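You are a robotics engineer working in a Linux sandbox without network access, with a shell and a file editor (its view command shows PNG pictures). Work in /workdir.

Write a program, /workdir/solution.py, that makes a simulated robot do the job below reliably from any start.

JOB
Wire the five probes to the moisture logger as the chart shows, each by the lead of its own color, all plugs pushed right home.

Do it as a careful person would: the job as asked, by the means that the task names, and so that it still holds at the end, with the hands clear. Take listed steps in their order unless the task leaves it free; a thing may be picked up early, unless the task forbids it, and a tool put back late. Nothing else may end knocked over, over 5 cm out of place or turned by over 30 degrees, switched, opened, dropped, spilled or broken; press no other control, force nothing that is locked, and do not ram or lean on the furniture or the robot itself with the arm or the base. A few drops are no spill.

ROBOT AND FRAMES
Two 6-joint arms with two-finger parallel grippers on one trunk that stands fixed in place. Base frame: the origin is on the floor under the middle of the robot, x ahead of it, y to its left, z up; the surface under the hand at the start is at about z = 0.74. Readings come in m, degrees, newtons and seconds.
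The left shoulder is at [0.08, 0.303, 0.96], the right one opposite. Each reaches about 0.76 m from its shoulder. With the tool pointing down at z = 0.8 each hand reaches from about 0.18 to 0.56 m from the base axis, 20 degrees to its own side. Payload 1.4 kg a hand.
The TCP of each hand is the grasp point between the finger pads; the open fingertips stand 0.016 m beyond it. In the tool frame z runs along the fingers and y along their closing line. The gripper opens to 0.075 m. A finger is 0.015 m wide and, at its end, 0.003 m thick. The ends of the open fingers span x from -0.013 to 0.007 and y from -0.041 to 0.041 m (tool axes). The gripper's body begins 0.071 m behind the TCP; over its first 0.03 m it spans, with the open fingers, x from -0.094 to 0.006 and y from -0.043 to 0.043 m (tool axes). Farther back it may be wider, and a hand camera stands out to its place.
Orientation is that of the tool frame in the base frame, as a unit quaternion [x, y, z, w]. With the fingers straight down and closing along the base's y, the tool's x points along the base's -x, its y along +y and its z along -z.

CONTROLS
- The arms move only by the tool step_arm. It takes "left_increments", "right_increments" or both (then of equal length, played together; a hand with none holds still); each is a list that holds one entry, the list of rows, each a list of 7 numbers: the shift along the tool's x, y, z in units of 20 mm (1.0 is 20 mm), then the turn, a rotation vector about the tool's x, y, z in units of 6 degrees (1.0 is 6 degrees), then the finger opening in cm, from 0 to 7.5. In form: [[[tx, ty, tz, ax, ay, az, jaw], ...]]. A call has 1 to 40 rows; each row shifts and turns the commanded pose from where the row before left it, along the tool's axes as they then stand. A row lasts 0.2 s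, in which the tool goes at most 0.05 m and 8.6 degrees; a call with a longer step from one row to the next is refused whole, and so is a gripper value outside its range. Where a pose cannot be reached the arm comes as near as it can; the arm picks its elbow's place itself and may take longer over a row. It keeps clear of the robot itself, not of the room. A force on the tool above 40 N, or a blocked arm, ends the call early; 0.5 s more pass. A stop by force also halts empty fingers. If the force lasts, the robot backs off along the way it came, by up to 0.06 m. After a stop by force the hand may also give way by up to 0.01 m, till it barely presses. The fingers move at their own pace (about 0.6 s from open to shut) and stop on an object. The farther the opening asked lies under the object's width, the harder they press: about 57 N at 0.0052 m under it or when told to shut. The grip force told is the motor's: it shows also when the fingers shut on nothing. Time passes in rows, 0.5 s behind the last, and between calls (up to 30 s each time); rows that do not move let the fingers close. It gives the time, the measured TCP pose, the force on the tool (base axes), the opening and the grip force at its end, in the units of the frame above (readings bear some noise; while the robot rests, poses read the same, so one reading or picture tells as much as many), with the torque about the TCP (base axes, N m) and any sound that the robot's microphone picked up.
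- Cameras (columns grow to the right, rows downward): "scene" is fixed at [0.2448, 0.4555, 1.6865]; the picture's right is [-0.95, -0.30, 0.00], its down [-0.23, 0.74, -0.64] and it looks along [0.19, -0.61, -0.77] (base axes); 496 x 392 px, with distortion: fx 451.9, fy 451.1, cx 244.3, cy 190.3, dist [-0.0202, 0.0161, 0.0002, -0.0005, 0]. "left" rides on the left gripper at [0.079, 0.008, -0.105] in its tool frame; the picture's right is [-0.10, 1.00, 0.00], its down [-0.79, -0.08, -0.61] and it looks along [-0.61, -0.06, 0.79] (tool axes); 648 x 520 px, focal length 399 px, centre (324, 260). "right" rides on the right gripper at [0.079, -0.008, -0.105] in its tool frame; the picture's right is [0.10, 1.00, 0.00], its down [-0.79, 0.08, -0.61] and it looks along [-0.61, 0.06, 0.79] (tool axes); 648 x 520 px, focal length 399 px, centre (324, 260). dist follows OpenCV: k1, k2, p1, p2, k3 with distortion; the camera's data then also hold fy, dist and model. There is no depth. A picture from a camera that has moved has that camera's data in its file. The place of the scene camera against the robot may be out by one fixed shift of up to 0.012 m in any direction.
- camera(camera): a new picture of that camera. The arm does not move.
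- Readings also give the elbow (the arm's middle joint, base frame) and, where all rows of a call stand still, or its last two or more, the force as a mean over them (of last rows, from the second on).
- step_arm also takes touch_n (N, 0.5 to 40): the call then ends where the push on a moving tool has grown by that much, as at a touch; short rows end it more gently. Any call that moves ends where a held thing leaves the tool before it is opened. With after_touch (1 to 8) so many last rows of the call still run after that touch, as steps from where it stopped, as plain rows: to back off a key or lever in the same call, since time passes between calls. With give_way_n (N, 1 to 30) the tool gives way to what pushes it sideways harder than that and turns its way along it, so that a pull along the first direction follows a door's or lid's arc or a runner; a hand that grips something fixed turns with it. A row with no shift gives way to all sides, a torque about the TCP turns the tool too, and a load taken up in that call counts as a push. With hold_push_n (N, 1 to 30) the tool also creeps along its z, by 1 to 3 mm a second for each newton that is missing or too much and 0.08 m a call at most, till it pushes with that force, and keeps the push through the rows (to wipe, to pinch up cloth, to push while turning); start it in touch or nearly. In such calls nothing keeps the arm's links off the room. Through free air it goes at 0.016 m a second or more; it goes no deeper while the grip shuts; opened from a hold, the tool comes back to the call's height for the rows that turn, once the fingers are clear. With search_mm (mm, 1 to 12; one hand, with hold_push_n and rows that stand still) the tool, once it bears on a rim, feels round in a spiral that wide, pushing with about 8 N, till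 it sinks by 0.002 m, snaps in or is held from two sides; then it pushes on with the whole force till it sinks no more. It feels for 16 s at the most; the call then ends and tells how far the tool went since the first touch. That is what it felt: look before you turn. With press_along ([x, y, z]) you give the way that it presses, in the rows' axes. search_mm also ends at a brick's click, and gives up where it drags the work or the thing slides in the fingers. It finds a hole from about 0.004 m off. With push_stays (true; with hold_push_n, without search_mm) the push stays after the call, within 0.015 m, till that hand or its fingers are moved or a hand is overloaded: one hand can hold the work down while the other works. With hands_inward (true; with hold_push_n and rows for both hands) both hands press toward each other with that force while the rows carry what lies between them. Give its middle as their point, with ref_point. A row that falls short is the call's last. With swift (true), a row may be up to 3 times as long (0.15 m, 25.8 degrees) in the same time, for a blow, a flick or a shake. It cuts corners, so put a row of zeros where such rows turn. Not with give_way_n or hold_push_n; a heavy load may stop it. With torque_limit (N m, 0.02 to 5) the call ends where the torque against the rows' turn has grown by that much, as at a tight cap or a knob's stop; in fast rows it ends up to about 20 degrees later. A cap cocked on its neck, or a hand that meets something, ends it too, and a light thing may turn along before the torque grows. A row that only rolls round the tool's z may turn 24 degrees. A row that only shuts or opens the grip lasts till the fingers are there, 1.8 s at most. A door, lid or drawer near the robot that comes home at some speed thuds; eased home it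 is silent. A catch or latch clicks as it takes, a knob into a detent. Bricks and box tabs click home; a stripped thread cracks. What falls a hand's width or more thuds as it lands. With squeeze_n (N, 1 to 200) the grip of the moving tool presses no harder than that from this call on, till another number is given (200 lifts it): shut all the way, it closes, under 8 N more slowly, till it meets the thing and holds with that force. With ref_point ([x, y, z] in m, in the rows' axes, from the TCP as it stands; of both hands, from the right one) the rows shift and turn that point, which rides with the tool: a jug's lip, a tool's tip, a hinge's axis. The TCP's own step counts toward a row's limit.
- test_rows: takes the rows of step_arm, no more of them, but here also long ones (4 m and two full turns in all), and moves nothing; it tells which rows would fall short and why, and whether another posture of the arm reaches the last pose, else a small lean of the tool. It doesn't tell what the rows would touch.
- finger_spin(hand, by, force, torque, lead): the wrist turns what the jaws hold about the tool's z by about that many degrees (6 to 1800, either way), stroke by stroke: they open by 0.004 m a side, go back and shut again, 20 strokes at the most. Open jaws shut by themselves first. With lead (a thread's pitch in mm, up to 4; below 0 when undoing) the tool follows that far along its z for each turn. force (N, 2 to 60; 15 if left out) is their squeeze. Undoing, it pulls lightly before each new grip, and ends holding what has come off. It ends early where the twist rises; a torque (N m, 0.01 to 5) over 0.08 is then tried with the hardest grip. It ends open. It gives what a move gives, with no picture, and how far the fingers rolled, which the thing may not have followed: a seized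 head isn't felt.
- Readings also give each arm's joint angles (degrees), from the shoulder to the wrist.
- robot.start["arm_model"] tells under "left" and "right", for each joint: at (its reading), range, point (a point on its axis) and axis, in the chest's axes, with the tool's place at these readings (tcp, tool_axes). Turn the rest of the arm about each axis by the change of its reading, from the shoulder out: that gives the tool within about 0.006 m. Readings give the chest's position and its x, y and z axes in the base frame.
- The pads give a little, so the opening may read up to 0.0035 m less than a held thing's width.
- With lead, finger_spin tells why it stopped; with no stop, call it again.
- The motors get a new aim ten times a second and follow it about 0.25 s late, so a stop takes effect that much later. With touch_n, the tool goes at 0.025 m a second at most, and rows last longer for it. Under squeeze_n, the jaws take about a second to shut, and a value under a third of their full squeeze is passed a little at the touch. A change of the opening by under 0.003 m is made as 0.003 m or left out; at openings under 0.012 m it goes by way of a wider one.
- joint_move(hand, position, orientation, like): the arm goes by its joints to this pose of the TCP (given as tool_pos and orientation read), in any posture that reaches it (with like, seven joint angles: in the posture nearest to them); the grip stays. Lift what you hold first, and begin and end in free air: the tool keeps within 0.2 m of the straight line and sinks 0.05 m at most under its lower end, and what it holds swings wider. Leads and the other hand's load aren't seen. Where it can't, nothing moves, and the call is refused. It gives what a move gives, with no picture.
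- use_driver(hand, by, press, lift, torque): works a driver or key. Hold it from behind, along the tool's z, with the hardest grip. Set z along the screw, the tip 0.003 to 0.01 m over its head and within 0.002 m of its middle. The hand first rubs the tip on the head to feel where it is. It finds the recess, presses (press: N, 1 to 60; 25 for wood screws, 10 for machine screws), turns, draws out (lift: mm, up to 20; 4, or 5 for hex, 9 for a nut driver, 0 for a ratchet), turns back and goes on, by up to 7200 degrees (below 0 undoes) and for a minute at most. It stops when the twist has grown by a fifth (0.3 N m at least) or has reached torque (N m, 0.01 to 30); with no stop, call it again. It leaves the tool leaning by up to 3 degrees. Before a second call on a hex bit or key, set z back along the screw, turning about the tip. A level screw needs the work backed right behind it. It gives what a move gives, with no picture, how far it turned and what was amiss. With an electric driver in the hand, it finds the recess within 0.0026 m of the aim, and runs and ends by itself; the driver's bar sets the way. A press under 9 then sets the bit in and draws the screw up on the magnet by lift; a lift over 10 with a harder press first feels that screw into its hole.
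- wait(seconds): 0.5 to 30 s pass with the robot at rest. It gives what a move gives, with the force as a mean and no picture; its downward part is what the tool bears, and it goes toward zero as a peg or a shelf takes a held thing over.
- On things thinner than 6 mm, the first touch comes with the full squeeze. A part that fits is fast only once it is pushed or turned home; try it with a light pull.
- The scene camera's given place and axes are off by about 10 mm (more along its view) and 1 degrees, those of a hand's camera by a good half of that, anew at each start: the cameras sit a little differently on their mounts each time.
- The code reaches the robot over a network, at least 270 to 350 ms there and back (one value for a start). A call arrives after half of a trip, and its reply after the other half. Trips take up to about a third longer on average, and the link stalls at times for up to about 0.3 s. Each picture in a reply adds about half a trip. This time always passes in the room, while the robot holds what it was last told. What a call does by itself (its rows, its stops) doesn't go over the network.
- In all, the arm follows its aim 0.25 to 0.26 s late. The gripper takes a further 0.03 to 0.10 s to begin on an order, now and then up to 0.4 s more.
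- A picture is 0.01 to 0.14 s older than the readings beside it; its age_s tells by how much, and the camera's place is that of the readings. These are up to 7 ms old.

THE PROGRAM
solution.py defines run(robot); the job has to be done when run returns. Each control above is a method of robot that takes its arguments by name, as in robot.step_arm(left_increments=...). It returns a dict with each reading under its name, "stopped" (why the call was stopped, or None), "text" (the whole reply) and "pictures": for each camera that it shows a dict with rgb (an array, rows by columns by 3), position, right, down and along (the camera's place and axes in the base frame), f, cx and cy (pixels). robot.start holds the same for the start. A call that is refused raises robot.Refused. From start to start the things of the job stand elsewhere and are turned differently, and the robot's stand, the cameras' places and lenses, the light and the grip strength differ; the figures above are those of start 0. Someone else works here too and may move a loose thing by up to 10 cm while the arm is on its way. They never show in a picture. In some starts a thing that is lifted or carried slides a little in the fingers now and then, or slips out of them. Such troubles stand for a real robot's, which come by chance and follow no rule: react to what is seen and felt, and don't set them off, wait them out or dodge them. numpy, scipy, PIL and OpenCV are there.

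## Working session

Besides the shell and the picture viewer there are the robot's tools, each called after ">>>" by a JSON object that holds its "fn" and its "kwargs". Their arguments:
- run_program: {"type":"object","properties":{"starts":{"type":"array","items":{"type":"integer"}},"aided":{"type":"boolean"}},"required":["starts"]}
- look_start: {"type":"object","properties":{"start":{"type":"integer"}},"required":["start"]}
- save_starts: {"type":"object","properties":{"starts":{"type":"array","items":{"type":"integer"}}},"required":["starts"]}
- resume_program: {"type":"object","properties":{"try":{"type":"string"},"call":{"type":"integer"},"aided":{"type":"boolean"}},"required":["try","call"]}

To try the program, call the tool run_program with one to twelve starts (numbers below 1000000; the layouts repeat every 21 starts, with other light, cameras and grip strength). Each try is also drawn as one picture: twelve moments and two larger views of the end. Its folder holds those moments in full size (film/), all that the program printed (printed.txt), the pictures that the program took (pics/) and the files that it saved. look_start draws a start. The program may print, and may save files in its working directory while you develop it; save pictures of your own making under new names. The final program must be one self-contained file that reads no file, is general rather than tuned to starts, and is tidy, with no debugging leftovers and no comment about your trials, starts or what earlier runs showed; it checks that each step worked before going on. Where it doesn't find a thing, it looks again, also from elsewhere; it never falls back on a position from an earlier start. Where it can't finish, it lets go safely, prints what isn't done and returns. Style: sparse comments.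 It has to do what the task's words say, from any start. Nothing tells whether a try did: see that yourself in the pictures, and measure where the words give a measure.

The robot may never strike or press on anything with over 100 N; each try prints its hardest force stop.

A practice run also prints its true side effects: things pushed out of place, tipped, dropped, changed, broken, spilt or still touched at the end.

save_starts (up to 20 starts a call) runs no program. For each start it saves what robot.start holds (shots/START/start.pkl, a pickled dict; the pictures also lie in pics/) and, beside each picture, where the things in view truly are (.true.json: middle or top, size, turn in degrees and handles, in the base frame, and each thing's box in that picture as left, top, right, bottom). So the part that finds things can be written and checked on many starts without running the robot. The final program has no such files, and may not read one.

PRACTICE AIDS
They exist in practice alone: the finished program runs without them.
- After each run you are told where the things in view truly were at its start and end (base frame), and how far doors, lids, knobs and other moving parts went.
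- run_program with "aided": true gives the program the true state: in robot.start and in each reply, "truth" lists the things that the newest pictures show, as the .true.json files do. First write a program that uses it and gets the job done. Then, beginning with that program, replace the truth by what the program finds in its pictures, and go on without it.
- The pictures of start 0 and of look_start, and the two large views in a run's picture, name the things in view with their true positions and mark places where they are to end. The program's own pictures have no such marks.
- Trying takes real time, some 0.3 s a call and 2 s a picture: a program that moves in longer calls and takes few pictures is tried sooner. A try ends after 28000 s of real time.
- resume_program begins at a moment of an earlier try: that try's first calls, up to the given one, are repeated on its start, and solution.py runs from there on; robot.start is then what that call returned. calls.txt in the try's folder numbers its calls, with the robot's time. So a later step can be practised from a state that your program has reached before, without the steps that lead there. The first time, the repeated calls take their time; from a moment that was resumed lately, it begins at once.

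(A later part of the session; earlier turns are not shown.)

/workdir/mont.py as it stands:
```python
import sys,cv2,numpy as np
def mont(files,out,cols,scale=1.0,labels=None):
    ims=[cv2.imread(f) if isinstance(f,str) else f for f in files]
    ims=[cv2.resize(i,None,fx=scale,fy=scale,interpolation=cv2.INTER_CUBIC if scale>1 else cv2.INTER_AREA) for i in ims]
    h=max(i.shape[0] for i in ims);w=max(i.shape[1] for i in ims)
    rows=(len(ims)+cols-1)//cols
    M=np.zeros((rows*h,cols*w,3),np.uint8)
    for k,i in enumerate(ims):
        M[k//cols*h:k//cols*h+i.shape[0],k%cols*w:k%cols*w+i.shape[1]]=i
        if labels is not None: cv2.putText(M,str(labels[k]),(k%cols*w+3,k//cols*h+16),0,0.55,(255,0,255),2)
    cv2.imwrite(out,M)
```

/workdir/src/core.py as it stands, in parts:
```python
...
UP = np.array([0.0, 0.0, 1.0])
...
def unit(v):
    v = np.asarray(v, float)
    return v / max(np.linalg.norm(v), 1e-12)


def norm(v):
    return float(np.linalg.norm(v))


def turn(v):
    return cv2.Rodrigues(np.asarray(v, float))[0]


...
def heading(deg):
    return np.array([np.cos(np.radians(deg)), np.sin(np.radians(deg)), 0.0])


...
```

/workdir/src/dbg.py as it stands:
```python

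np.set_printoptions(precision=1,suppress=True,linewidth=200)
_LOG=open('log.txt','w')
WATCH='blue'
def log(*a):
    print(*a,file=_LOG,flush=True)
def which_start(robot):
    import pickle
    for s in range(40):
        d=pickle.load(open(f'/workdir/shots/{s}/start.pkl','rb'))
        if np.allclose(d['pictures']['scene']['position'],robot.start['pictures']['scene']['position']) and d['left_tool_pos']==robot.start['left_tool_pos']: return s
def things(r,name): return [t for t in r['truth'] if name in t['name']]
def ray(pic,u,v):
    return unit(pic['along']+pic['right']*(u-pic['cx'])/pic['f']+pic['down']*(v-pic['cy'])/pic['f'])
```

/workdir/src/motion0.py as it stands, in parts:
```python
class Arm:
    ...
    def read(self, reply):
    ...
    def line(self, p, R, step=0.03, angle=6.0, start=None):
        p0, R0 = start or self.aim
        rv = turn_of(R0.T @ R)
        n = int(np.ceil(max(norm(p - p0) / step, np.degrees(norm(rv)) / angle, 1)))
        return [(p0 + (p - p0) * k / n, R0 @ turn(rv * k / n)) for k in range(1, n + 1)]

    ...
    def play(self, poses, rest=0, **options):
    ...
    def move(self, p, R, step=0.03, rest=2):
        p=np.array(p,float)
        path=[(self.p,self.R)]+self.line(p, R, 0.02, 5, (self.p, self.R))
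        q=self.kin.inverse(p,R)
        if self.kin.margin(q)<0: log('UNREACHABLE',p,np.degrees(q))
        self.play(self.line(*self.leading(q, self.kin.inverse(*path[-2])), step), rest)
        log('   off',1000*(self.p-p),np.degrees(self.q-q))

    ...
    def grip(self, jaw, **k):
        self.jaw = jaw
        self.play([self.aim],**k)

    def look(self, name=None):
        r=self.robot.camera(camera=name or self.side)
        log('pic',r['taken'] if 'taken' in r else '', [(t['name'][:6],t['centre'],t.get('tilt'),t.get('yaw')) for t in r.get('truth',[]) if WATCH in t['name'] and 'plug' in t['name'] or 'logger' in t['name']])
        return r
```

```bash
cd /workdir && for s in 4 8 16; do echo == $s; sed -n '/stopped in row/,$p' runs/008_start$s/log.txt | grep -v "  off" | head -19 | tail -18| sed -e "s/('moistu[^)]*)//" | cut -c1-110; done; python3 - <<'EOF'
import numpy as np,cv2
im=np.full((600,1500,3),255,np.uint8)
for r,s in enumerate((4,8,16)):
    D=np.degrees(np.load(f'runs/008_start{s}/stair.npy'))
    for j in range(6):
        x=D[:,j]-D[0,j]; y=D[:,6+j]-D[0,j]
        o=np.array([j*250+100,r*200+120])
        cv2.line(im,tuple(o+[-60,60]),tuple(o+[100,-100]),(200,200,200))
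        pts=np.int32(np.c_[x,-y]*40+o)
        cv2.polylines(im,[pts],False,(255,0,0),1)
        for p in pts: cv2.circle(im,tuple(p),1,(0,0,255),-1)
cv2.imwrite('v/a.png',im)
EOF
```

```text
== 4
right t 13.2 p [ 348.5 -436.1  757.3] lag [-5.2  0.  -0.1] F [0.7 0.1 0.4] open 0.0126 6.4 []
right t 14.9 p [ 348.4 -436.1  757.3] lag [-5.1  0.  -0.1] F [1.  0.  0.3] open 0.0126 5.9 []
pic  [('blue p', [0.348, -0.424, 0.747], 90, -4.0), ('blue p', [0.393, -0.432, 0.746], 90, 42.0)]
right t 17.0 p [ 351.9 -437.7  795.2] lag [-0.4 -3.7  9.3] F [-0.2  0.8 -3.5] open 0.0126 6.2 []
right t 19.4 p [ 386.1 -393.7  789.3] lag [-5.9 -1.8 -4.4] F [ 1.1 -0.2  2.1] open 0.0126 5.9 []
pic  [('blue p', [0.384, -0.394, 0.779], 60, -82.0), ('blue p', [0.404, -0.406, 0.747], 90, -170.0)]
offset [ 2.6  2.6 -1.8]
right t 21.4 p [ 382.3 -364.3  785.2] lag [-4.9 -1.8 -2.3] F [-3.7 -1.   1.7] open 0.0126 6.0 []
pic  [('blue p', [0.38, -0.365, 0.775], 59, -84.0), ('blue p', [0.41, -0.387, 0.747], 90, -169.0)]
right t 26.1 p [ 376.4 -345.   796.6] lag [ 1.2 22.1  8.3] F [ 0.8 -3.8 -5.3] open 0.013 4.8 []
pic  [('blue p', [0.375, -0.348, 0.786], 8, -81.0), ('blue p', [0.42, -0.364, 0.747], 90, 174.0), ]
right t 28.3 p [ 371.  -359.1  795.6] lag [ 4.4 -0.7 -1.9] F [-5.2  1.2  1. ] open 0.0126 4.4 []
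pic  [('blue p', [0.369, -0.357, 0.785], 11, -79.0), ('blue p', [0.421, -0.359, 0.747], 90, 170.0), ]
right t 30.0 p [ 371.5 -359.2  795.4] lag [ 3.9 -0.6 -1.7] F [-5.   1.6  1.1] open 0.0119 51.4 []
pic  [('blue p', [0.369, -0.358, 0.785], 11, -79.0), ('blue p', [0.421, -0.359, 0.747], 90, 170.0), ]
right t 32.4 p [ 372.3 -359.7  853.7] lag [ 2.8 -0.   9.7] F [-0.5  0.8 -2.8] open 0.0119 50.6 []
pic  [('blue p', [0.369, -0.358, 0.842], 11, -80.0), ('blue p', [0.423, -0.359, 0.747], 90, 172.0), ]
right t 36.3 p [ 379.3 -258.9  857.1] lag [0.4 2.7 2.8] F [3.4 0.3 0.1] open 0.0119 51.2 []
== 8
right t 13.8 p [ 352.2 -422.8  756.4] lag [ 2.7  3.4 -0.1] F [ 0.  -0.5  0.2] open 0.0124 7.5 []
right t 15.4 p [ 352.2 -422.8  756.4] lag [ 2.7  3.4 -0.1] F [ 0.2 -0.4  0.1] open 0.0124 7.8 []
pic  [('blue p', [0.349, -0.419, 0.746], 90, -157.0), ('blue p', [0.391, -0.405, 0.746], 90, 27.0)]
right t 17.7 p [ 351.5 -422.6  795.8] lag [6.5 1.5 8.5] F [-0.5  0.7 -2.7] open 0.0124 7.8 []
right t 20.4 p [ 367.9 -390.7  788.8] lag [-5.2  3.6 -4. ] F [-0.4 -1.   1.3] open 0.0124 8.0 []
pic  [('blue p', [0.369, -0.389, 0.778], 62, -112.0), ('blue p', [0.395, -0.399, 0.747], 90, -163.0)]
offset [-0.4  0.4 -1.5]
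right t 22.3 p [ 360.3 -364.7  783.6] lag [-6.   4.3 -4.3] F [ 0.1 -0.7  2.1] open 0.0124 8.0 []
pic  [('blue p', [0.361, -0.362, 0.772], 62, -114.0), ('blue p', [0.4, -0.391, 0.747], 90, -175.0)]
right t 27.2 p [ 360.5 -334.7  796.3] lag [ 8.3 22.   9. ] F [-0.3 -3.  -3.7] open 0.0126 5.1 []
pic  [('blue p', [0.36, -0.338, 0.782], 2, -104.0), ('blue p', [0.427, -0.364, 0.747], 90, 151.0), ]
right t 29.6 p [ 357.1 -350.8  793.9] lag [2.4 1.3 5. ] F [ 6.   0.7 -1.9] open 0.0124 4.6 []
pic  [('blue p', [0.358, -0.351, 0.78], 3, -103.0), ('blue p', [0.429, -0.363, 0.747], 90, 151.0), ]
right t 31.8 p [ 357.5 -350.6  794. ] lag [2.  1.1 4.9] F [ 5.5  1.  -2. ] open 0.0117 51.2 []
pic  [('blue p', [0.358, -0.351, 0.78], 3, -103.0), ('blue p', [0.429, -0.362, 0.747], 90, 152.0), ]
right t 34.2 p [ 354.7 -351.7  853.3] lag [5.9 0.7 8.4] F [-0.3  1.3 -3.1] open 0.0115 51.4 []
pic  [('blue p', [0.355, -0.352, 0.84], 4, -102.0), ('blue p', [0.431, -0.363, 0.747], 90, 152.0), ]
right t 38.3 p [ 375.7 -256.3  857.3] lag [6.9 7.2 2.5] F [-6.1 -1.9 -0.5] open 0.0115 50.8 []
== 16
right t 14.5 p [ 353.3 -483.3  756.1] lag [0.4 0.6 0.2] F [-3.2  1.3  0.6] open 0.0122 5.5 []
right t 16.2 p [ 353.4 -483.3  756.2] lag [0.3 0.6 0.1] F [-3.8  1.3  0.8] open 0.0122 6.2 []
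pic  [('blue p', [0.356, -0.467, 0.747], 90, 31.0), ('blue p', [0.4, -0.444, 0.747], 90, 36.0)]
right t 18.3 p [ 352.8 -483.9  794.8] lag [ 4.2 -2.3  9.8] F [ 0.2  0.3 -3.3] open 0.0122 5.8 []
right t 21.6 p [ 371.  -393.6  788.1] lag [-4.  -1.4 -1.1] F [-1.  -1.1  0.9] open 0.0122 5.7 []
pic  [('blue p', [0.38, -0.393, 0.771], 56, -95.0), ('blue p', [0.42, -0.418, 0.747], 90, 169.0)]
offset [-8.9  0.7  4.9]
right t 23.7 p [ 358.1 -367.5  791.8] lag [-2.3 -0.8  5.8] F [ 5.  -0.9 -2.9] open 0.0122 5.7 []
pic  [('blue p', [0.367, -0.367, 0.774], 56, -96.0), ('blue p', [0.426, -0.416, 0.747], 90, 155.0)]
right t 28.5 p [ 359.  -339.7  802.1] lag [ 4.5 22.2  9.3] F [ 0.7 -3.3 -5. ] open 0.0122 5.3 []
pic  [('blue p', [0.366, -0.349, 0.779], 2, -88.0), ('blue p', [0.443, -0.414, 0.747], 90, 138.0), ]
right t 30.6 p [ 356.  -353.9  799.5] lag [ 2.2 -0.6  5.2] F [ 5.8  0.4 -1.9] open 0.0122 5.9 []
pic  [('blue p', [0.363, -0.356, 0.776], 6, -86.0), ('blue p', [0.447, -0.413, 0.747], 90, 140.0), ]
right t 32.6 p [ 355.9 -353.7  799.5] lag [ 2.3 -0.8  5.2] F [ 5.   0.7 -1.6] open 0.0118 57.2 []
pic  [('blue p', [0.363, -0.355, 0.776], 6, -86.0), ('blue p', [0.447, -0.413, 0.747], 90, 140.0), ]
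right t 35.0 p [ 355.4 -353.3  856.7] lag [ 3.4 -0.8 10.5] F [ 0.1  1.3 -2.9] open 0.0118 56.7 []
pic  [('blue p', [0.362, -0.355, 0.833], 7, -86.0), ('blue p', [0.449, -0.414, 0.746], 90, 141.0), ]
right t 39.0 p [ 377.7 -262.9  859. ] lag [6.1 3.7 0.9] F [-5.6 -1.2  0.2] open 0.0118 56.2 []
```

View /workdir/v/a.png

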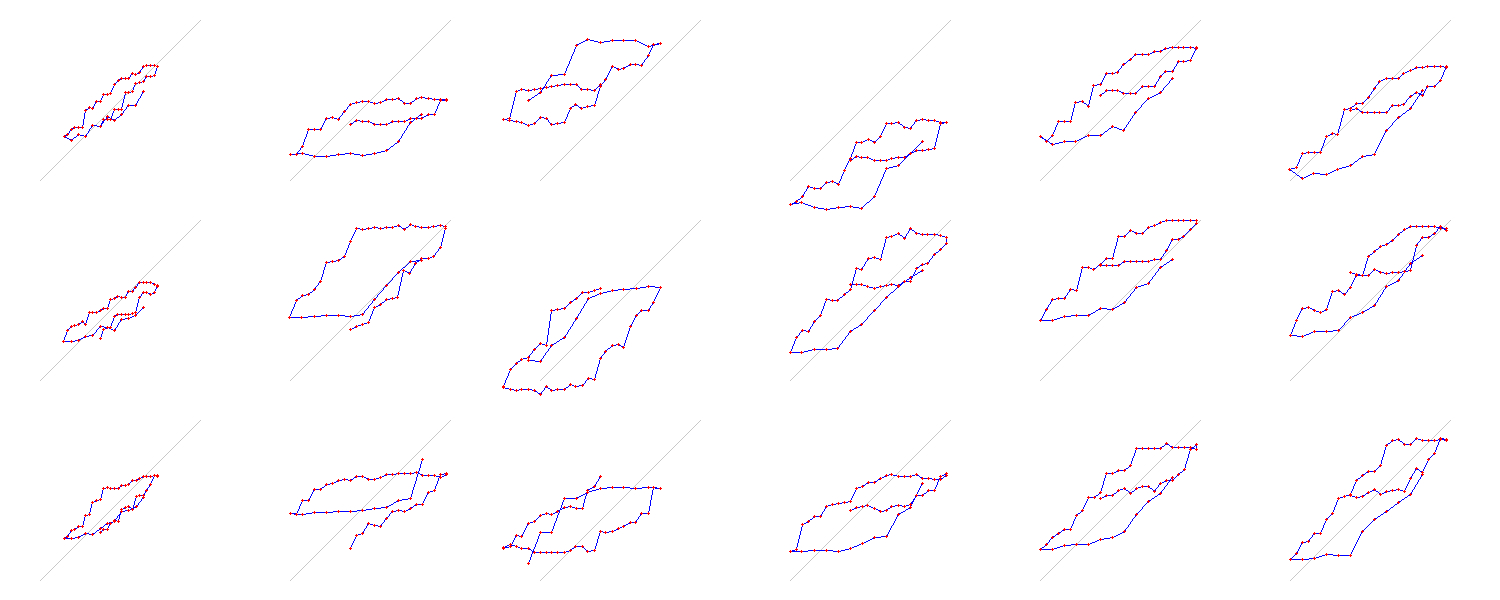

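```bash
cd /workdir && python3 - <<'EOF'
from mont import *
import glob
ims=[]
for k in (-2,-1):
  for s in (4,8,16):
    f=sorted(glob.glob(f'runs/008_start{s}/pics/*_right.png'))
    ims.append(cv2.imread(f[k])[0:400,120:520])
mont(ims,'v/a.png',3,1.3)
EOF
cat runs/008_start4/calls.txt | sed -n '18,28p' | cut -c1-150
```

```text
18 28.6 s camera
19 30.0 s step_arm
20 30.3 s camera
21 32.4 s step_arm
22 32.7 s camera
23 36.3 s step_arm
24 36.7 s camera
25 37.9 s step_arm
26 38.9 s step_arm
27 39.9 s step_arm
28 41.0 s step_arm
```

View /workdir/v/a.png

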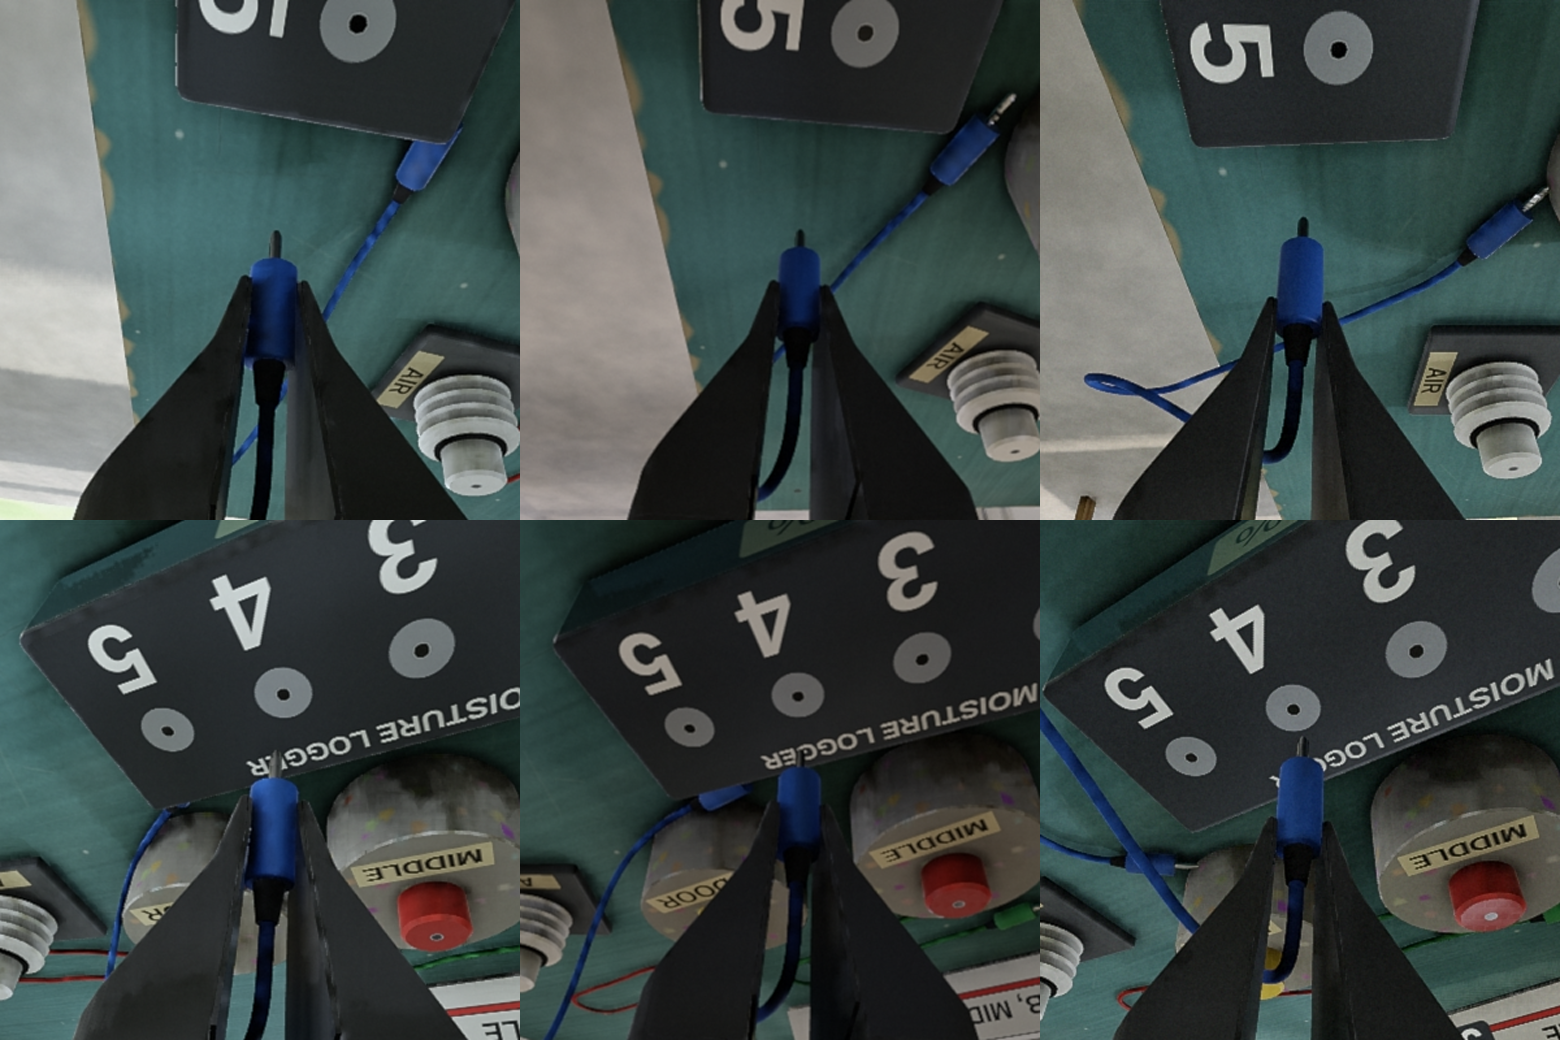

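```bash
cd /workdir && cat > e6.py <<'EOF'
def rings(pic):
    g=cv2.GaussianBlur(cv2.cvtColor(pic['rgb'],cv2.COLOR_RGB2GRAY),(0,0),0.8)
    out=[]
    for th in (70,):
        cs,hier=cv2.findContours((g>th).astype(np.uint8),cv2.RETR_CCOMP,cv2.CHAIN_APPROX_NONE)
        for c,hh in zip(cs,hier[0]):
            if hh[3]>=0 or not 500<cv2.contourArea(c)<5000: continue
            hull=cv2.convexHull(c)
            if len(hull)<8: continue
            e=cv2.fitEllipse(hull)
            if abs(cv2.contourArea(hull)/(np.pi*e[1][0]*e[1][1]/4)-1)<0.04 and cv2.contourArea(c)/cv2.contourArea(hull)>0.7 and min(e[1])/max(e[1])>0.6: out.append(e)
    return out
def run(robot):
    import pickle,json
    s=int(open('/workdir/param').read())
    st=pickle.load(open(f'/workdir/shots/{s}/start.pkl','rb'))
    robot.start=dict(st,**{k:v for k,v in robot.start.items() if k!='pictures'})
    A=Arm(robot,'right'); A.jaw=0
    A.read(robot.joint_move(hand='right',position=list(map(float,A.p)),orientation=list(map(float,Rot.from_matrix(A.R).as_quat()))))
    A.play([],3)
    tippx,L={4:((332.3,179),0.030),8:((335.4,179),0.034),16:((322.3,169),0.039)}[s]
    def plug(r):
        t=min(things(r,'blue probe plug'),key=lambda t:norm(np.array(t['centre'])-A.p))
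        return np.sin(np.radians(t['tilt']))*heading(t['yaw'])+np.cos(np.radians(t['tilt']))*UP
    r=A.look(); pic=r['pictures']['right']
    d=A.R.T@ray(pic,*tippx); o=A.R.T@(pic['position']-A.p); piv=np.array([0,0,0.0095])
    b=d@(piv-o); T=o+d*(b+np.sqrt(L*L-(norm(piv-o)**2-b*b))); log('tip',T*1000)
    R=turn(np.cross(plug(r),UP))@A.R
    def hole(near):
        pic=A.look()['pictures']['right']; out=[]
        for e in rings(pic):
            d=ray(pic,*e[0]); out.append(pic['position']+d*(0.785-pic['position'][2])/d[2])
        out.sort(key=lambda p:norm(p[:2]-near[:2]))
        if not out or norm(out[0][:2]-near[:2])>0.025: log('no ring'); return near
        if len(out)>1:
            k=0.0464/norm(out[0]-out[1]); 
            if abs(k-1)>0.2:k=1
        else: k=1
        H=pic['position']+(out[0]-pic['position'])*k
        log('hole',H*1000,'k',round(k,3),'tip-hole',(A.p+A.R@T-H)*1000)
        return H
    H=hole(A.p+A.R@T)
    A.move(H+0.02*UP-R@T,R); H=hole(H)
    A.move(H+0.006*UP-R@T,R); H=hole(H)
    A.move(H+0.004*UP-R@T,R); H=hole(H)
    A.play(A.line(A.aim[0]-0.02*UP,A.aim[1],0.003),touch_n=3); hole(H)
    down=list(map(float,A.aim[1].T@-UP))
    A.play([A.aim]*3,hold_push_n=25,search_mm=5,press_along=down); hole(H)
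    A.play([],3);A.look()
    A.grip(2.5); A.look()
    A.move(A.p+0.05*UP,A.R); A.look(); A.look('scene')
EOF
echo 4 > param; cat src/core.py src/dbg.py src/motion0.py e6.py > solution.py
```

```text
(no output)
```

>>> {"fn": "resume_program", "kwargs": {"try": "008_start4", "call": 23, "aided": true}}

```text
start 4: the program ran to its end; ended at 74 s after 21 calls; force stops 0; side effects: none; picture: runs/009_start4/film.png
truly, at the start (base frame, m): blue probe lead middle [0.347, -0.551, 0.743]; blue probe plug middle [0.346, -0.423, 0.746], turned -4.0 degrees; blue probe plug middle [0.393, -0.432, 0.746], turned 21.0 degrees; green probe lead middle [0.642, -0.258, 0.743]; green probe plug middle [0.601, -0.137, 0.746], turned 170.0 degrees; green probe plug middle [0.648, -0.13, 0.746], turned 180.0 degrees; yellow probe lead middle [0.396, 0.098, 0.743]; yellow probe plug middle [0.361, 0.221, 0.746], turned 37.0 degrees; yellow probe plug middle [0.409, 0.225, 0.746], turned 17.0 degrees; white probe lead middle [0.655, 0.017, 0.743]; white probe plug middle [0.6, 0.119, 0.746], turned -153.0 degrees; white probe plug middle [0.639, 0.147, 0.746], turned -156.0 degrees; red probe lead middle [0.592, -0.564, 0.743]; red probe plug middle [0.597, -0.436, 0.746], turned 25.0 degrees; red probe plug middle [0.644, -0.447, 0.746], turned 156.0 degrees; moisture logger middle [0.375, -0.22, 0.762], turned -90.0 degrees
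truly, at the end (base frame, m): blue probe lead middle [0.442, -0.447, 0.753]; blue probe plug middle [0.444, -0.325, 0.747], turned -161.0 degrees; blue probe plug middle [0.427, -0.327, 0.747], turned -168.0 degrees; green probe lead middle [0.642, -0.258, 0.743]; green probe plug middle [0.601, -0.137, 0.746], turned 170.0 degrees; green probe plug middle [0.648, -0.13, 0.746], turned 180.0 degrees; yellow probe lead middle [0.396, 0.098, 0.743]; yellow probe plug middle [0.361, 0.221, 0.746], turned 37.0 degrees; yellow probe plug middle [0.409, 0.225, 0.746], turned 17.0 degrees; white probe lead middle [0.655, 0.017, 0.743]; white probe plug middle [0.6, 0.119, 0.746], turned -153.0 degrees; white probe plug middle [0.639, 0.147, 0.746], turned -156.0 degrees; red probe lead middle [0.592, -0.564, 0.743]; red probe plug middle [0.597, -0.436, 0.746], turned 25.0 degrees; red probe plug middle [0.644, -0.447, 0.746], turned 156.0 degrees; moisture logger middle [0.375, -0.218, 0.762], turned -90.0 degrees
```

```bash
cd /workdir && sed -e "s/('moistu[^)]*)//" runs/009_start4/log.txt | cut -c1-600;  python3 - <<'EOF'
from mont import *
import glob
f=sorted(glob.glob(f'runs/009_start4/pics/*_right.png'))[-9:]
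mont([cv2.imread(x)[90:300,230:440] for x in f],'v/a.png',5,1.5,[x[-13:-10] for x in f])
EOF
```

```text
right t 39.0 p [ 379.3 -259.9  856.8] lag [0.1 0.6 0.3] F [ 0.4 -0.3  0.1] open 0.0119 50.4 []
pic  [('blue p', [0.38, -0.263, 0.845], 11, -20.0), ('blue p', [0.433, -0.335, 0.747], 88, -145.0), ]
tip [ 9.9  4.1 37.5]
pic  [('blue p', [0.38, -0.263, 0.845], 11, -20.0), ('blue p', [0.433, -0.335, 0.747], 88, -145.0), ]
hole [ 387.7 -256.8  780.6] k 1.029 tip-hole [-5.8  0.4 37.4]
right t 41.8 p [ 375.4 -257.4  837.4] lag [ 3.2 -0.1  3.9] F [ 5.6  0.2 -0.7] open 0.0119 51.1 []
   off [-2.9  0.4 -1.1] [ 0.1  0.   0.1  0.5 -0.2  0.1]
pic  [('blue p', [0.379, -0.263, 0.825], 1, -20.0), ('blue p', [0.433, -0.335, 0.747], 88, -145.0), ]
hole [ 384.6 -255.2  786.8] k 0.984 tip-hole [-0.2 -1.2 12.6]
right t 43.7 p [ 372.6 -256.   829.5] lag [-1.5 -0.8 -6.3] F [ 1.  -1.2  2.9] open 0.0119 51.8 []
   off [-2.6  0.1 -1.2] [-0.  -0.   0.2  0.3 -0.2  0.1]
pic  [('blue p', [0.376, -0.261, 0.817], 1, -20.0), ('blue p', [0.433, -0.335, 0.747], 88, -145.0), ]
no ring
right t 45.7 p [ 373.3 -255.4  827.8] lag [-1.2 -1.7 -5.7] F [-0.3 -0.9  3. ] open 0.0119 51.3 []
   off [-1.9  0.7 -0.9] [ 0.1  0.1 -0.1  0.5 -0.1  0.2]
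pic  [('blue p', [0.376, -0.261, 0.816], 1, -20.0), ('blue p', [0.433, -0.335, 0.747], 88, -145.0), ]
no ring
right t 48.0 p [ 374.  -255.6  823.4] lag [ -1.9  -1.5 -21.3] F [-1.3 -0.8  1. ] open 0.0119 51.2 ["stopped in row 5 (right hand): the force on the tool changed by as much as was asked; the commanded pose now lies on the row's line, as far along as the tool got"]
pic  [('blue p', [0.377, -0.261, 0.811], 1, -20.0), ('blue p', [0.433, -0.335, 0.747], 88, -145.0), ]
hole [ 383.2 -255.6  786.6] k 0.983 tip-hole [-0.1  1.  -1.2]
right t 66.3 p [ 372.3 -253.9  822. ] lag [-0.2 -3.2  0.1] F [-3.1  0.9 10.6] open 0.0119 50.8 ['the right tool went since the first touch: [-0.0012, 0.0007, -0.0003]']
pic  [('blue p', [0.376, -0.26, 0.811], 2, -19.0), ('blue p', [0.433, -0.335, 0.747], 89, -145.0), ]
no ring
right t 68.5 p [ 372.3 -253.9  822. ] lag [-0.2 -3.2  0.1] F [-7.1 -2.4 11.6] open 0.0119 51.2 []
pic  [('blue p', [0.376, -0.26, 0.811], 2, -19.0), ('blue p', [0.433, -0.335, 0.747], 89, -145.0), ]
right t 70.2 p [ 367.8 -254.4  811.5] lag [ 4.3 -2.7 10.6] F [-2.3 -1.5  5. ] open 0.0248 0.1 []
pic  [('blue p', [0.444, -0.325, 0.747], 90, -161.0), ('blue p', [0.427, -0.327, 0.747], 90, -168.0), ]
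right t 72.4 p [ 362.2 -255.7  847.3] lag [ 9.  -1.6 21.6] F [ 0.6 -0.9 -3.6] open 0.0248 0.0 []
   off [ -5.6  -1.3 -14.2] [-0.   0.6  3.1 -3.7 -0.  -0. ]
pic  [('blue p', [0.444, -0.325, 0.747], 90, -161.0), ('blue p', [0.427, -0.327, 0.747], 90, -168.0), ]
pic  [('blue p', [0.444, -0.325, 0.747], 90, -161.0), ('blue p', [0.427, -0.327, 0.747], 90, -168.0), ]
```

View /workdir/v/a.png

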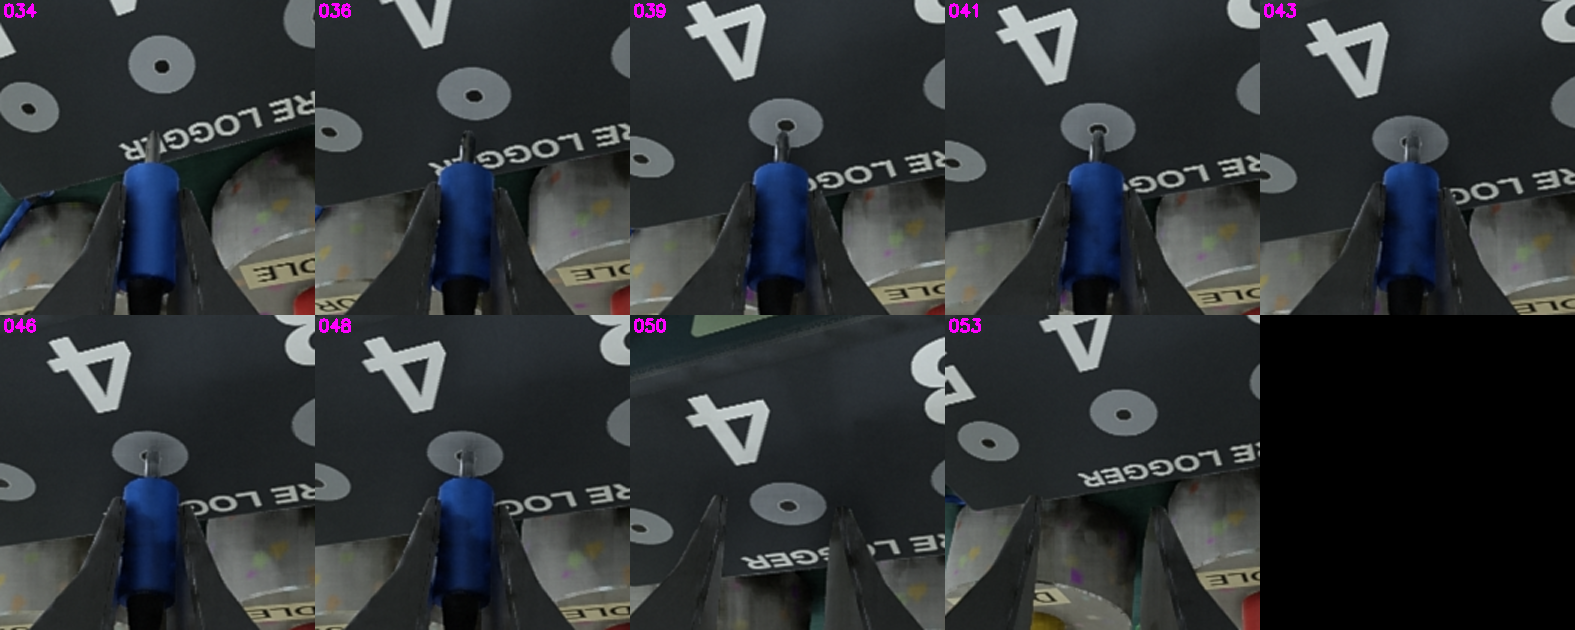

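```bash
cd /workdir && cat > src/view.py <<'EOF'


class View:
    """A picture together with the place of its camera."""

    def __init__(self, picture):
        self.rgb = np.ascontiguousarray(picture["rgb"][..., :3])
        self.origin = np.array(picture["position"], float)
        self.axes = Rot.from_matrix(np.column_stack([picture[k] for k in ("right", "down", "along")])).as_matrix()
        self.focal = np.array([picture["f"], picture.get("fy", picture["f"])], float)
        self.centre = np.array([picture["cx"], picture["cy"]], float)
        self.size = np.array(self.rgb.shape[1::-1])
        self.tone = np.log(cv2.GaussianBlur(self.rgb.astype(np.float32), (0, 0), 0.7) + 8)

    def project(self, points):
        c = (points - self.origin) @ self.axes
        return c[..., :2] / np.maximum(c[..., 2:], 1e-3) * self.focal + self.centre

    def rays(self, uv):
        c = (np.asarray(uv, float) - self.centre) / self.focal
        return c @ self.axes[:, :2].T + self.axes[:, 2]

    def on_plane(self, uv, z):
        d = self.rays(uv)
        return self.origin + d * (z - self.origin[2]) / np.minimum(d[..., 2:], -1e-3)

    def inside(self, uv, margin=0):
        return np.all((uv >= margin) & (uv < self.size - 1 - margin), axis=-1)


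def sample(image, uv):
    flat = np.asarray(uv, np.float32).reshape(-1, 2)
    grid = np.resize(flat, (-(-len(flat) // 1000), 1000, 2))
    out = cv2.remap(image, grid, None, cv2.INTER_LINEAR, borderMode=cv2.BORDER_REPLICATE)
    return out.reshape((-1,) + image.shape[2:])[:len(flat)].reshape(np.shape(uv)[:-1] + image.shape[2:])


def fit_outline(view, image, outline, x, spread, reaches=(6, 3, 2), least=0.1):
    """Move a model until its outline lies on edges of the image.

    outline(x) gives points of the outline and points just outside them, where the image is lower;
    spread is how far each of the model's numbers may be off. Returns x and which points lie on an edge.
    """
    x = first = np.array(x, float)
    for reach in reaches:
        uv, outer = (view.project(points) for points in outline(x))
        normal = (outer - uv) / np.maximum(np.linalg.norm(outer - uv, axis=1, keepdims=True), 1e-9)
        steps = np.arange(-reach - 1, reach + 1.01, 0.5)
        profile = sample(image, uv[:, None] + steps[:, None] * normal[:, None])
        drop = profile[:, :-4] - profile[:, 4:]
        weight = np.maximum(drop - 0.7 * drop.max(axis=1, keepdims=True), 0) ** 2 + 1e-12
        weight *= np.abs(np.arange(drop.shape[1]) - drop.argmax(axis=1)[:, None]) <= 3
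        shift = weight @ steps[2:-2] / weight.sum(axis=1)
        seen = (drop.max(axis=1) > least) & view.inside(uv, 3)
        edge = np.sum(uv * normal, axis=1) + shift

        def misses(y):
            return np.sum(view.project(outline(y)[0]) * normal, axis=1) - edge

        x = least_squares(lambda y: np.r_[misses(y)[seen], (y - first) / spread], x, x_scale=spread,
                          loss="cauchy", f_scale=max(0.6, reach / 4), max_nfev=12).x
    return x, seen & (np.abs(misses(x)) < 1.0)


def circle(radius, count=36):
    angle = np.linspace(0, 2 * np.pi, count, endpoint=False)
    return radius * np.column_stack([np.cos(angle), np.sin(angle), 0 * angle])
EOF
cat > e7.py <<'EOF'
def port_outline(x):
    R=turn([x[3],x[4],0])@turn([0,0,x[5]])
    return [x[:3]+np.vstack([circle(r)+[0,k*0.0464,0] for k in (-1,0,1)])@R.T for r in (0.0096,0.0097)]
def run(robot):
    import pickle,json
    s=4
    st=pickle.load(open(f'/workdir/shots/{s}/start.pkl','rb'))
    robot.start=dict(st,**{k:v for k,v in robot.start.items() if k!='pictures'})
    A=Arm(robot,'right'); A.jaw=0
    def sync(p,R):
        A.read(robot.joint_move(hand='right',position=list(map(float,p)),orientation=list(map(float,Rot.from_matrix(R).as_quat())))); A.aim=(p,R); A.play([],2)
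    sync(A.p,A.R)
    tippx=(332.0,181)
    def plug(r):
        t=min(things(r,'blue probe plug'),key=lambda t:norm(np.array(t['centre'])-A.p))
        return np.sin(np.radians(t['tilt']))*heading(t['yaw'])+np.cos(np.radians(t['tilt']))*UP
    r=A.look(); V=View(r['pictures']['right'])
    T=np.array([0.0099,0.0041,0.0375])
    R=turn(UP*np.radians(25))@turn(np.cross(plug(r),UP))@A.R
    X=np.array([0.3846,-0.2552,0.7868,0,0,0]); 
    def hole(X,reach=(5,3,2)):
        V=View(A.look()['pictures']['right'])
        X,ok=fit_outline(V,V.tone.mean(2),port_outline,X,np.array([.01,.01,.01,.1,.1,.1]),reach)
        n=turn([X[3],X[4],0])[:,2]; d=V.rays(tippx); P=V.origin+d*((X[:3]-V.origin)@n)/(d@n)
        log('hole',X[:3]*1000,np.degrees(X[3:]),ok.sum(),'tip-hole',(A.p+A.R@T-X[:3])*1000,'seen',(P-X[:3])*1000)
        return X,P-X[:3]
    A.move(X[:3]+0.02*UP-R@T,R); X,_=hole(X,(20,12,6,3,2))
    A.move(X[:3]+0.005*UP-R@T,R); X,_=hole(X)
    A.move(X[:3]+0.003*UP-R@T,R); X,_=hole(X)
    A.play(A.line(A.aim[0]-0.02*UP,A.aim[1],0.003),touch_n=3); X,e=hole(X)
    z0=A.p[2]
    for k in range(12):
        A.play([(A.aim[0]-unit(e)*0.003-UP*(0.0025 if k<4 else 0),A.aim[1])]); X,e=hole(X)
        if A.p[2]<z0-0.003: break
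    for k in range(10):
        A.play([(A.aim[0]-UP*0.004,A.aim[1])],2); 
        if k%3==0: A.look()
EOF
cat src/core.py src/view.py src/dbg.py src/motion0.py e7.py > solution.py
```

```text
(no output)
```

>>> {"fn": "resume_program", "kwargs": {"try": "008_start4", "call": 23, "aided": true}}

```text
start 4: the program ran to its end; ended at 73 s after 35 calls; force stops 0; side effects: ml blue lead a is still touched; ml blue lead is still touched; picture: runs/010_start4/film.png
truly, at the start (base frame, m): blue probe lead middle [0.347, -0.551, 0.743]; blue probe plug middle [0.346, -0.423, 0.746], turned -4.0 degrees; blue probe plug middle [0.393, -0.432, 0.746], turned 21.0 degrees; green probe lead middle [0.642, -0.258, 0.743]; green probe plug middle [0.601, -0.137, 0.746], turned 170.0 degrees; green probe plug middle [0.648, -0.13, 0.746], turned 180.0 degrees; yellow probe lead middle [0.396, 0.098, 0.743]; yellow probe plug middle [0.361, 0.221, 0.746], turned 37.0 degrees; yellow probe plug middle [0.409, 0.225, 0.746], turned 17.0 degrees; white probe lead middle [0.655, 0.017, 0.743]; white probe plug middle [0.6, 0.119, 0.746], turned -153.0 degrees; white probe plug middle [0.639, 0.147, 0.746], turned -156.0 degrees; red probe lead middle [0.592, -0.564, 0.743]; red probe plug middle [0.597, -0.436, 0.746], turned 25.0 degrees; red probe plug middle [0.644, -0.447, 0.746], turned 156.0 degrees; moisture logger middle [0.375, -0.22, 0.762], turned -90.0 degrees
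truly, at the end (base frame, m): blue probe lead middle [0.463, -0.351, 0.838]; blue probe plug middle [0.38, -0.263, 0.797], turned 6.0 degrees; blue probe plug middle [0.433, -0.335, 0.747], turned -146.0 degrees; green probe lead middle [0.642, -0.258, 0.743]; green probe plug middle [0.601, -0.137, 0.746], turned 170.0 degrees; green probe plug middle [0.648, -0.13, 0.746], turned 180.0 degrees; yellow probe lead middle [0.396, 0.098, 0.743]; yellow probe plug middle [0.361, 0.221, 0.746], turned 37.0 degrees; yellow probe plug middle [0.409, 0.225, 0.746], turned 17.0 degrees; white probe lead middle [0.655, 0.017, 0.743]; white probe plug middle [0.6, 0.119, 0.746], turned -153.0 degrees; white probe plug middle [0.639, 0.147, 0.746], turned -156.0 degrees; red probe lead middle [0.592, -0.564, 0.743]; red probe plug middle [0.597, -0.436, 0.746], turned 25.0 degrees; red probe plug middle [0.644, -0.447, 0.746], turned 156.0 degrees; moisture logger middle [0.375, -0.218, 0.762], turned -90.0 degrees
```

```bash
cd /workdir && sed -e "s/('moistu[^)]*)//" -e "s/('blue p', .0.433[^)]*)//" runs/010_start4/log.txt | cut -c1-160;  python3 - <<'EOF'
from mont import *
import glob
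f=sorted(glob.glob(f'runs/010_start4/pics/*_right.png'))[-12:]
mont([cv2.imread(x)[145:245,285:385] for x in f],'v/a.png',6,2.6,[x[-13:-10] for x in f])
EOF
```

```text
right t 38.8 p [ 379.3 -259.9  856.8] lag [0.1 0.6 0.3] F [ 0.4 -0.3  0.1] open 0.0119 50.4 []
pic  [('blue p', [0.38, -0.263, 0.845], 11, -20.0), , ]
right t 41.6 p [ 374.7 -262.1  843.3] lag [1.8 1.8 3.9] F [ 5.4  1.2 -0.5] open 0.0119 51.1 []
   off [-1.8 -2.1 -1.3] [-0.2  0.1  0.1  0.3  0.3  0.3]
pic  [('blue p', [0.378, -0.264, 0.83], 1, 4.0), , ]
hole [ 383.2 -255.9  787.8] [ 2.5 -5.4 -1.3] 94 tip-hole [-0.6 -1.6 17.6] seen [21.7 -1.4  2. ]
right t 43.6 p [ 371.2 -260.6  827.8] lag [-1.1  2.3 -4.8] F [ 0.2 -0.5  3. ] open 0.0119 51.8 []
   off [-3.8  0.1 -2.8] [ 0.   0.3  0.2  0.5 -0.1  0.1]
pic  [('blue p', [0.375, -0.264, 0.815], 2, 5.0), , ]
hole [ 382.1 -255.7  787.1] [ 2.4 -4.9 -1.2] 93 tip-hole [-3.4 -0.1  2.7] seen [ 1.8 -0.5  0.1]
right t 45.5 p [ 372.2 -260.3  827.8] lag [ 2.  -1.   2.8] F [ 4.6 -0.2 -0.3] open 0.0119 51.3 []
   off [-1.8  0.2 -0.1] [ 0.2 -0.  -0.1  0.7  0.2  0.1]
pic  [('blue p', [0.376, -0.263, 0.814], 1, 5.0), , ]
hole [ 382.3 -256.3  788.1] [ 2.2 -5.1 -1.2] 92 tip-hole [-2.2  0.7  1.8] seen [1.3 0.3 0.1]
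right t 48.0 p [ 376.3 -260.5  824.7] lag [ -2.1  -0.8 -14.1] F [ 0.1 -0.3 -1.6] open 0.0119 51.2 ["stopped in row 6 (right hand): the force on the tool changed
pic  [('blue p', [0.38, -0.262, 0.811], 1, 5.0), , ]
hole [ 381.9 -256.4  788. ] [ 2.3 -4.9 -1.3] 93 tip-hole [ 3.3  0.7 -0.9] seen [3.3 0.9 0.3]
right t 49.6 p [ 374.5 -261.1  823.6] lag [-3.2 -1.  -1.7] F [3.6 1.8 0.9] open 0.0119 50.9 []
pic  [('blue p', [0.378, -0.263, 0.81], 0, 5.0), , ]
hole [ 382.1 -257.   788. ] [ 2.2 -4.8 -1.3] 92 tip-hole [ 1.1  0.8 -2.1] seen [-0.   0.6  0. ]
right t 51.1 p [ 374.8 -262.2  823. ] lag [-3.4 -2.9 -3.7] F [3.8 1.9 1.5] open 0.0119 50.8 []
pic  [('blue p', [0.379, -0.263, 0.81], 1, 5.0), , ]
hole [ 382.1 -258.5  787.6] [ 2.3 -4.7 -1.4] 92 tip-hole [ 1.6  1.1 -2.3] seen [-0.2  0.3 -0. ]
right t 52.6 p [ 375.1 -263.4  822.5] lag [-1.8 -4.  -5.7] F [-0.1  0.7  3. ] open 0.0119 50.7 []
pic  [('blue p', [0.379, -0.264, 0.81], 1, 5.0), , ]
hole [ 382.2 -258.6  787.4] [ 2.2 -4.8 -1.6] 93 tip-hole [ 1.9  0.  -2.5] seen [ 0.1 -0.5 -0. ]
right t 54.2 p [ 375.1 -262.9  822.3] lag [-2.2 -1.5 -7.9] F [0.6 0.  3.8] open 0.0119 51.3 []
pic  [('blue p', [0.38, -0.264, 0.809], 1, 5.0), , ]
hole [ 382.1 -258.1  787.3] [ 2.3 -4.7 -1.5] 92 tip-hole [ 2.1  0.1 -2.6] seen [ 0.2 -0.4  0. ]
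right t 55.8 p [ 374.9 -260.9  821.4] lag [-3.4 -0.8 -7. ] F [ 0.  -0.7  4.1] open 0.0119 50.7 []
pic  [('blue p', [0.379, -0.263, 0.809], 1, 5.0), , ]
hole [ 381.7 -256.6  787.7] [ 2.3 -4.7 -1.3] 92 tip-hole [ 2.3  0.7 -3.9] seen [-0.9  0.1 -0.1]
right t 57.8 p [ 375.  -261.1  819.7] lag [-3.5 -0.6 -9.3] F [-0.5 -0.6  5.5] open 0.0119 50.5 []
pic  [('blue p', [0.379, -0.263, 0.807], 1, 5.0), , ]
right t 59.7 p [ 375.  -260.9  816.6] lag [ -3.5  -0.8 -10.2] F [-0.9 -0.8  6.6] open 0.0119 51.0 []
right t 61.1 p [ 375.1 -261.1  815. ] lag [ -3.6  -0.6 -12.6] F [-2.1 -1.2  9.2] open 0.0119 50.9 []
right t 62.6 p [ 375.  -260.7  813.2] lag [ -3.5  -1.  -14.8] F [-3.3 -0.9 12.8] open 0.0119 50.7 []
pic  [('blue p', [0.379, -0.263, 0.801], 1, 5.0), , ]
right t 64.5 p [ 375.  -260.7  809.6] lag [ -3.5  -1.  -15.2] F [-3.4 -0.5 13. ] open 0.0119 51.6 ['heard: snap']
right t 65.9 p [ 375.2 -261.1  808.6] lag [ -3.7  -0.6 -18.2] F [-4.  -0.8 16.9] open 0.0119 51.1 []
right t 67.4 p [ 375.2 -261.3  808.2] lag [ -3.7  -0.4 -21.8] F [-6.1 -0.8 21.3] open 0.0119 50.9 []
pic  [('blue p', [0.38, -0.263, 0.797], 1, 5.0), , ]
right t 69.4 p [ 375.3 -261.2  807.6] lag [ -3.8  -0.5 -25.2] F [-8.9 -1.1 26.2] open 0.0119 50.9 []
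right t 70.8 p [ 374.1 -261.4  804.9] lag [ -2.6  -0.3 -26.5] F [-10.4  -0.9  30.1] open 0.0119 51.0 []
right t 72.2 p [ 373.8 -261.2  804.2] lag [ -2.3  -0.5 -29.8] F [-11.2  -1.4  32.4] open 0.0119 50.4 []
pic  [('blue p', [0.38, -0.263, 0.797], 1, 6.0), , ]
```

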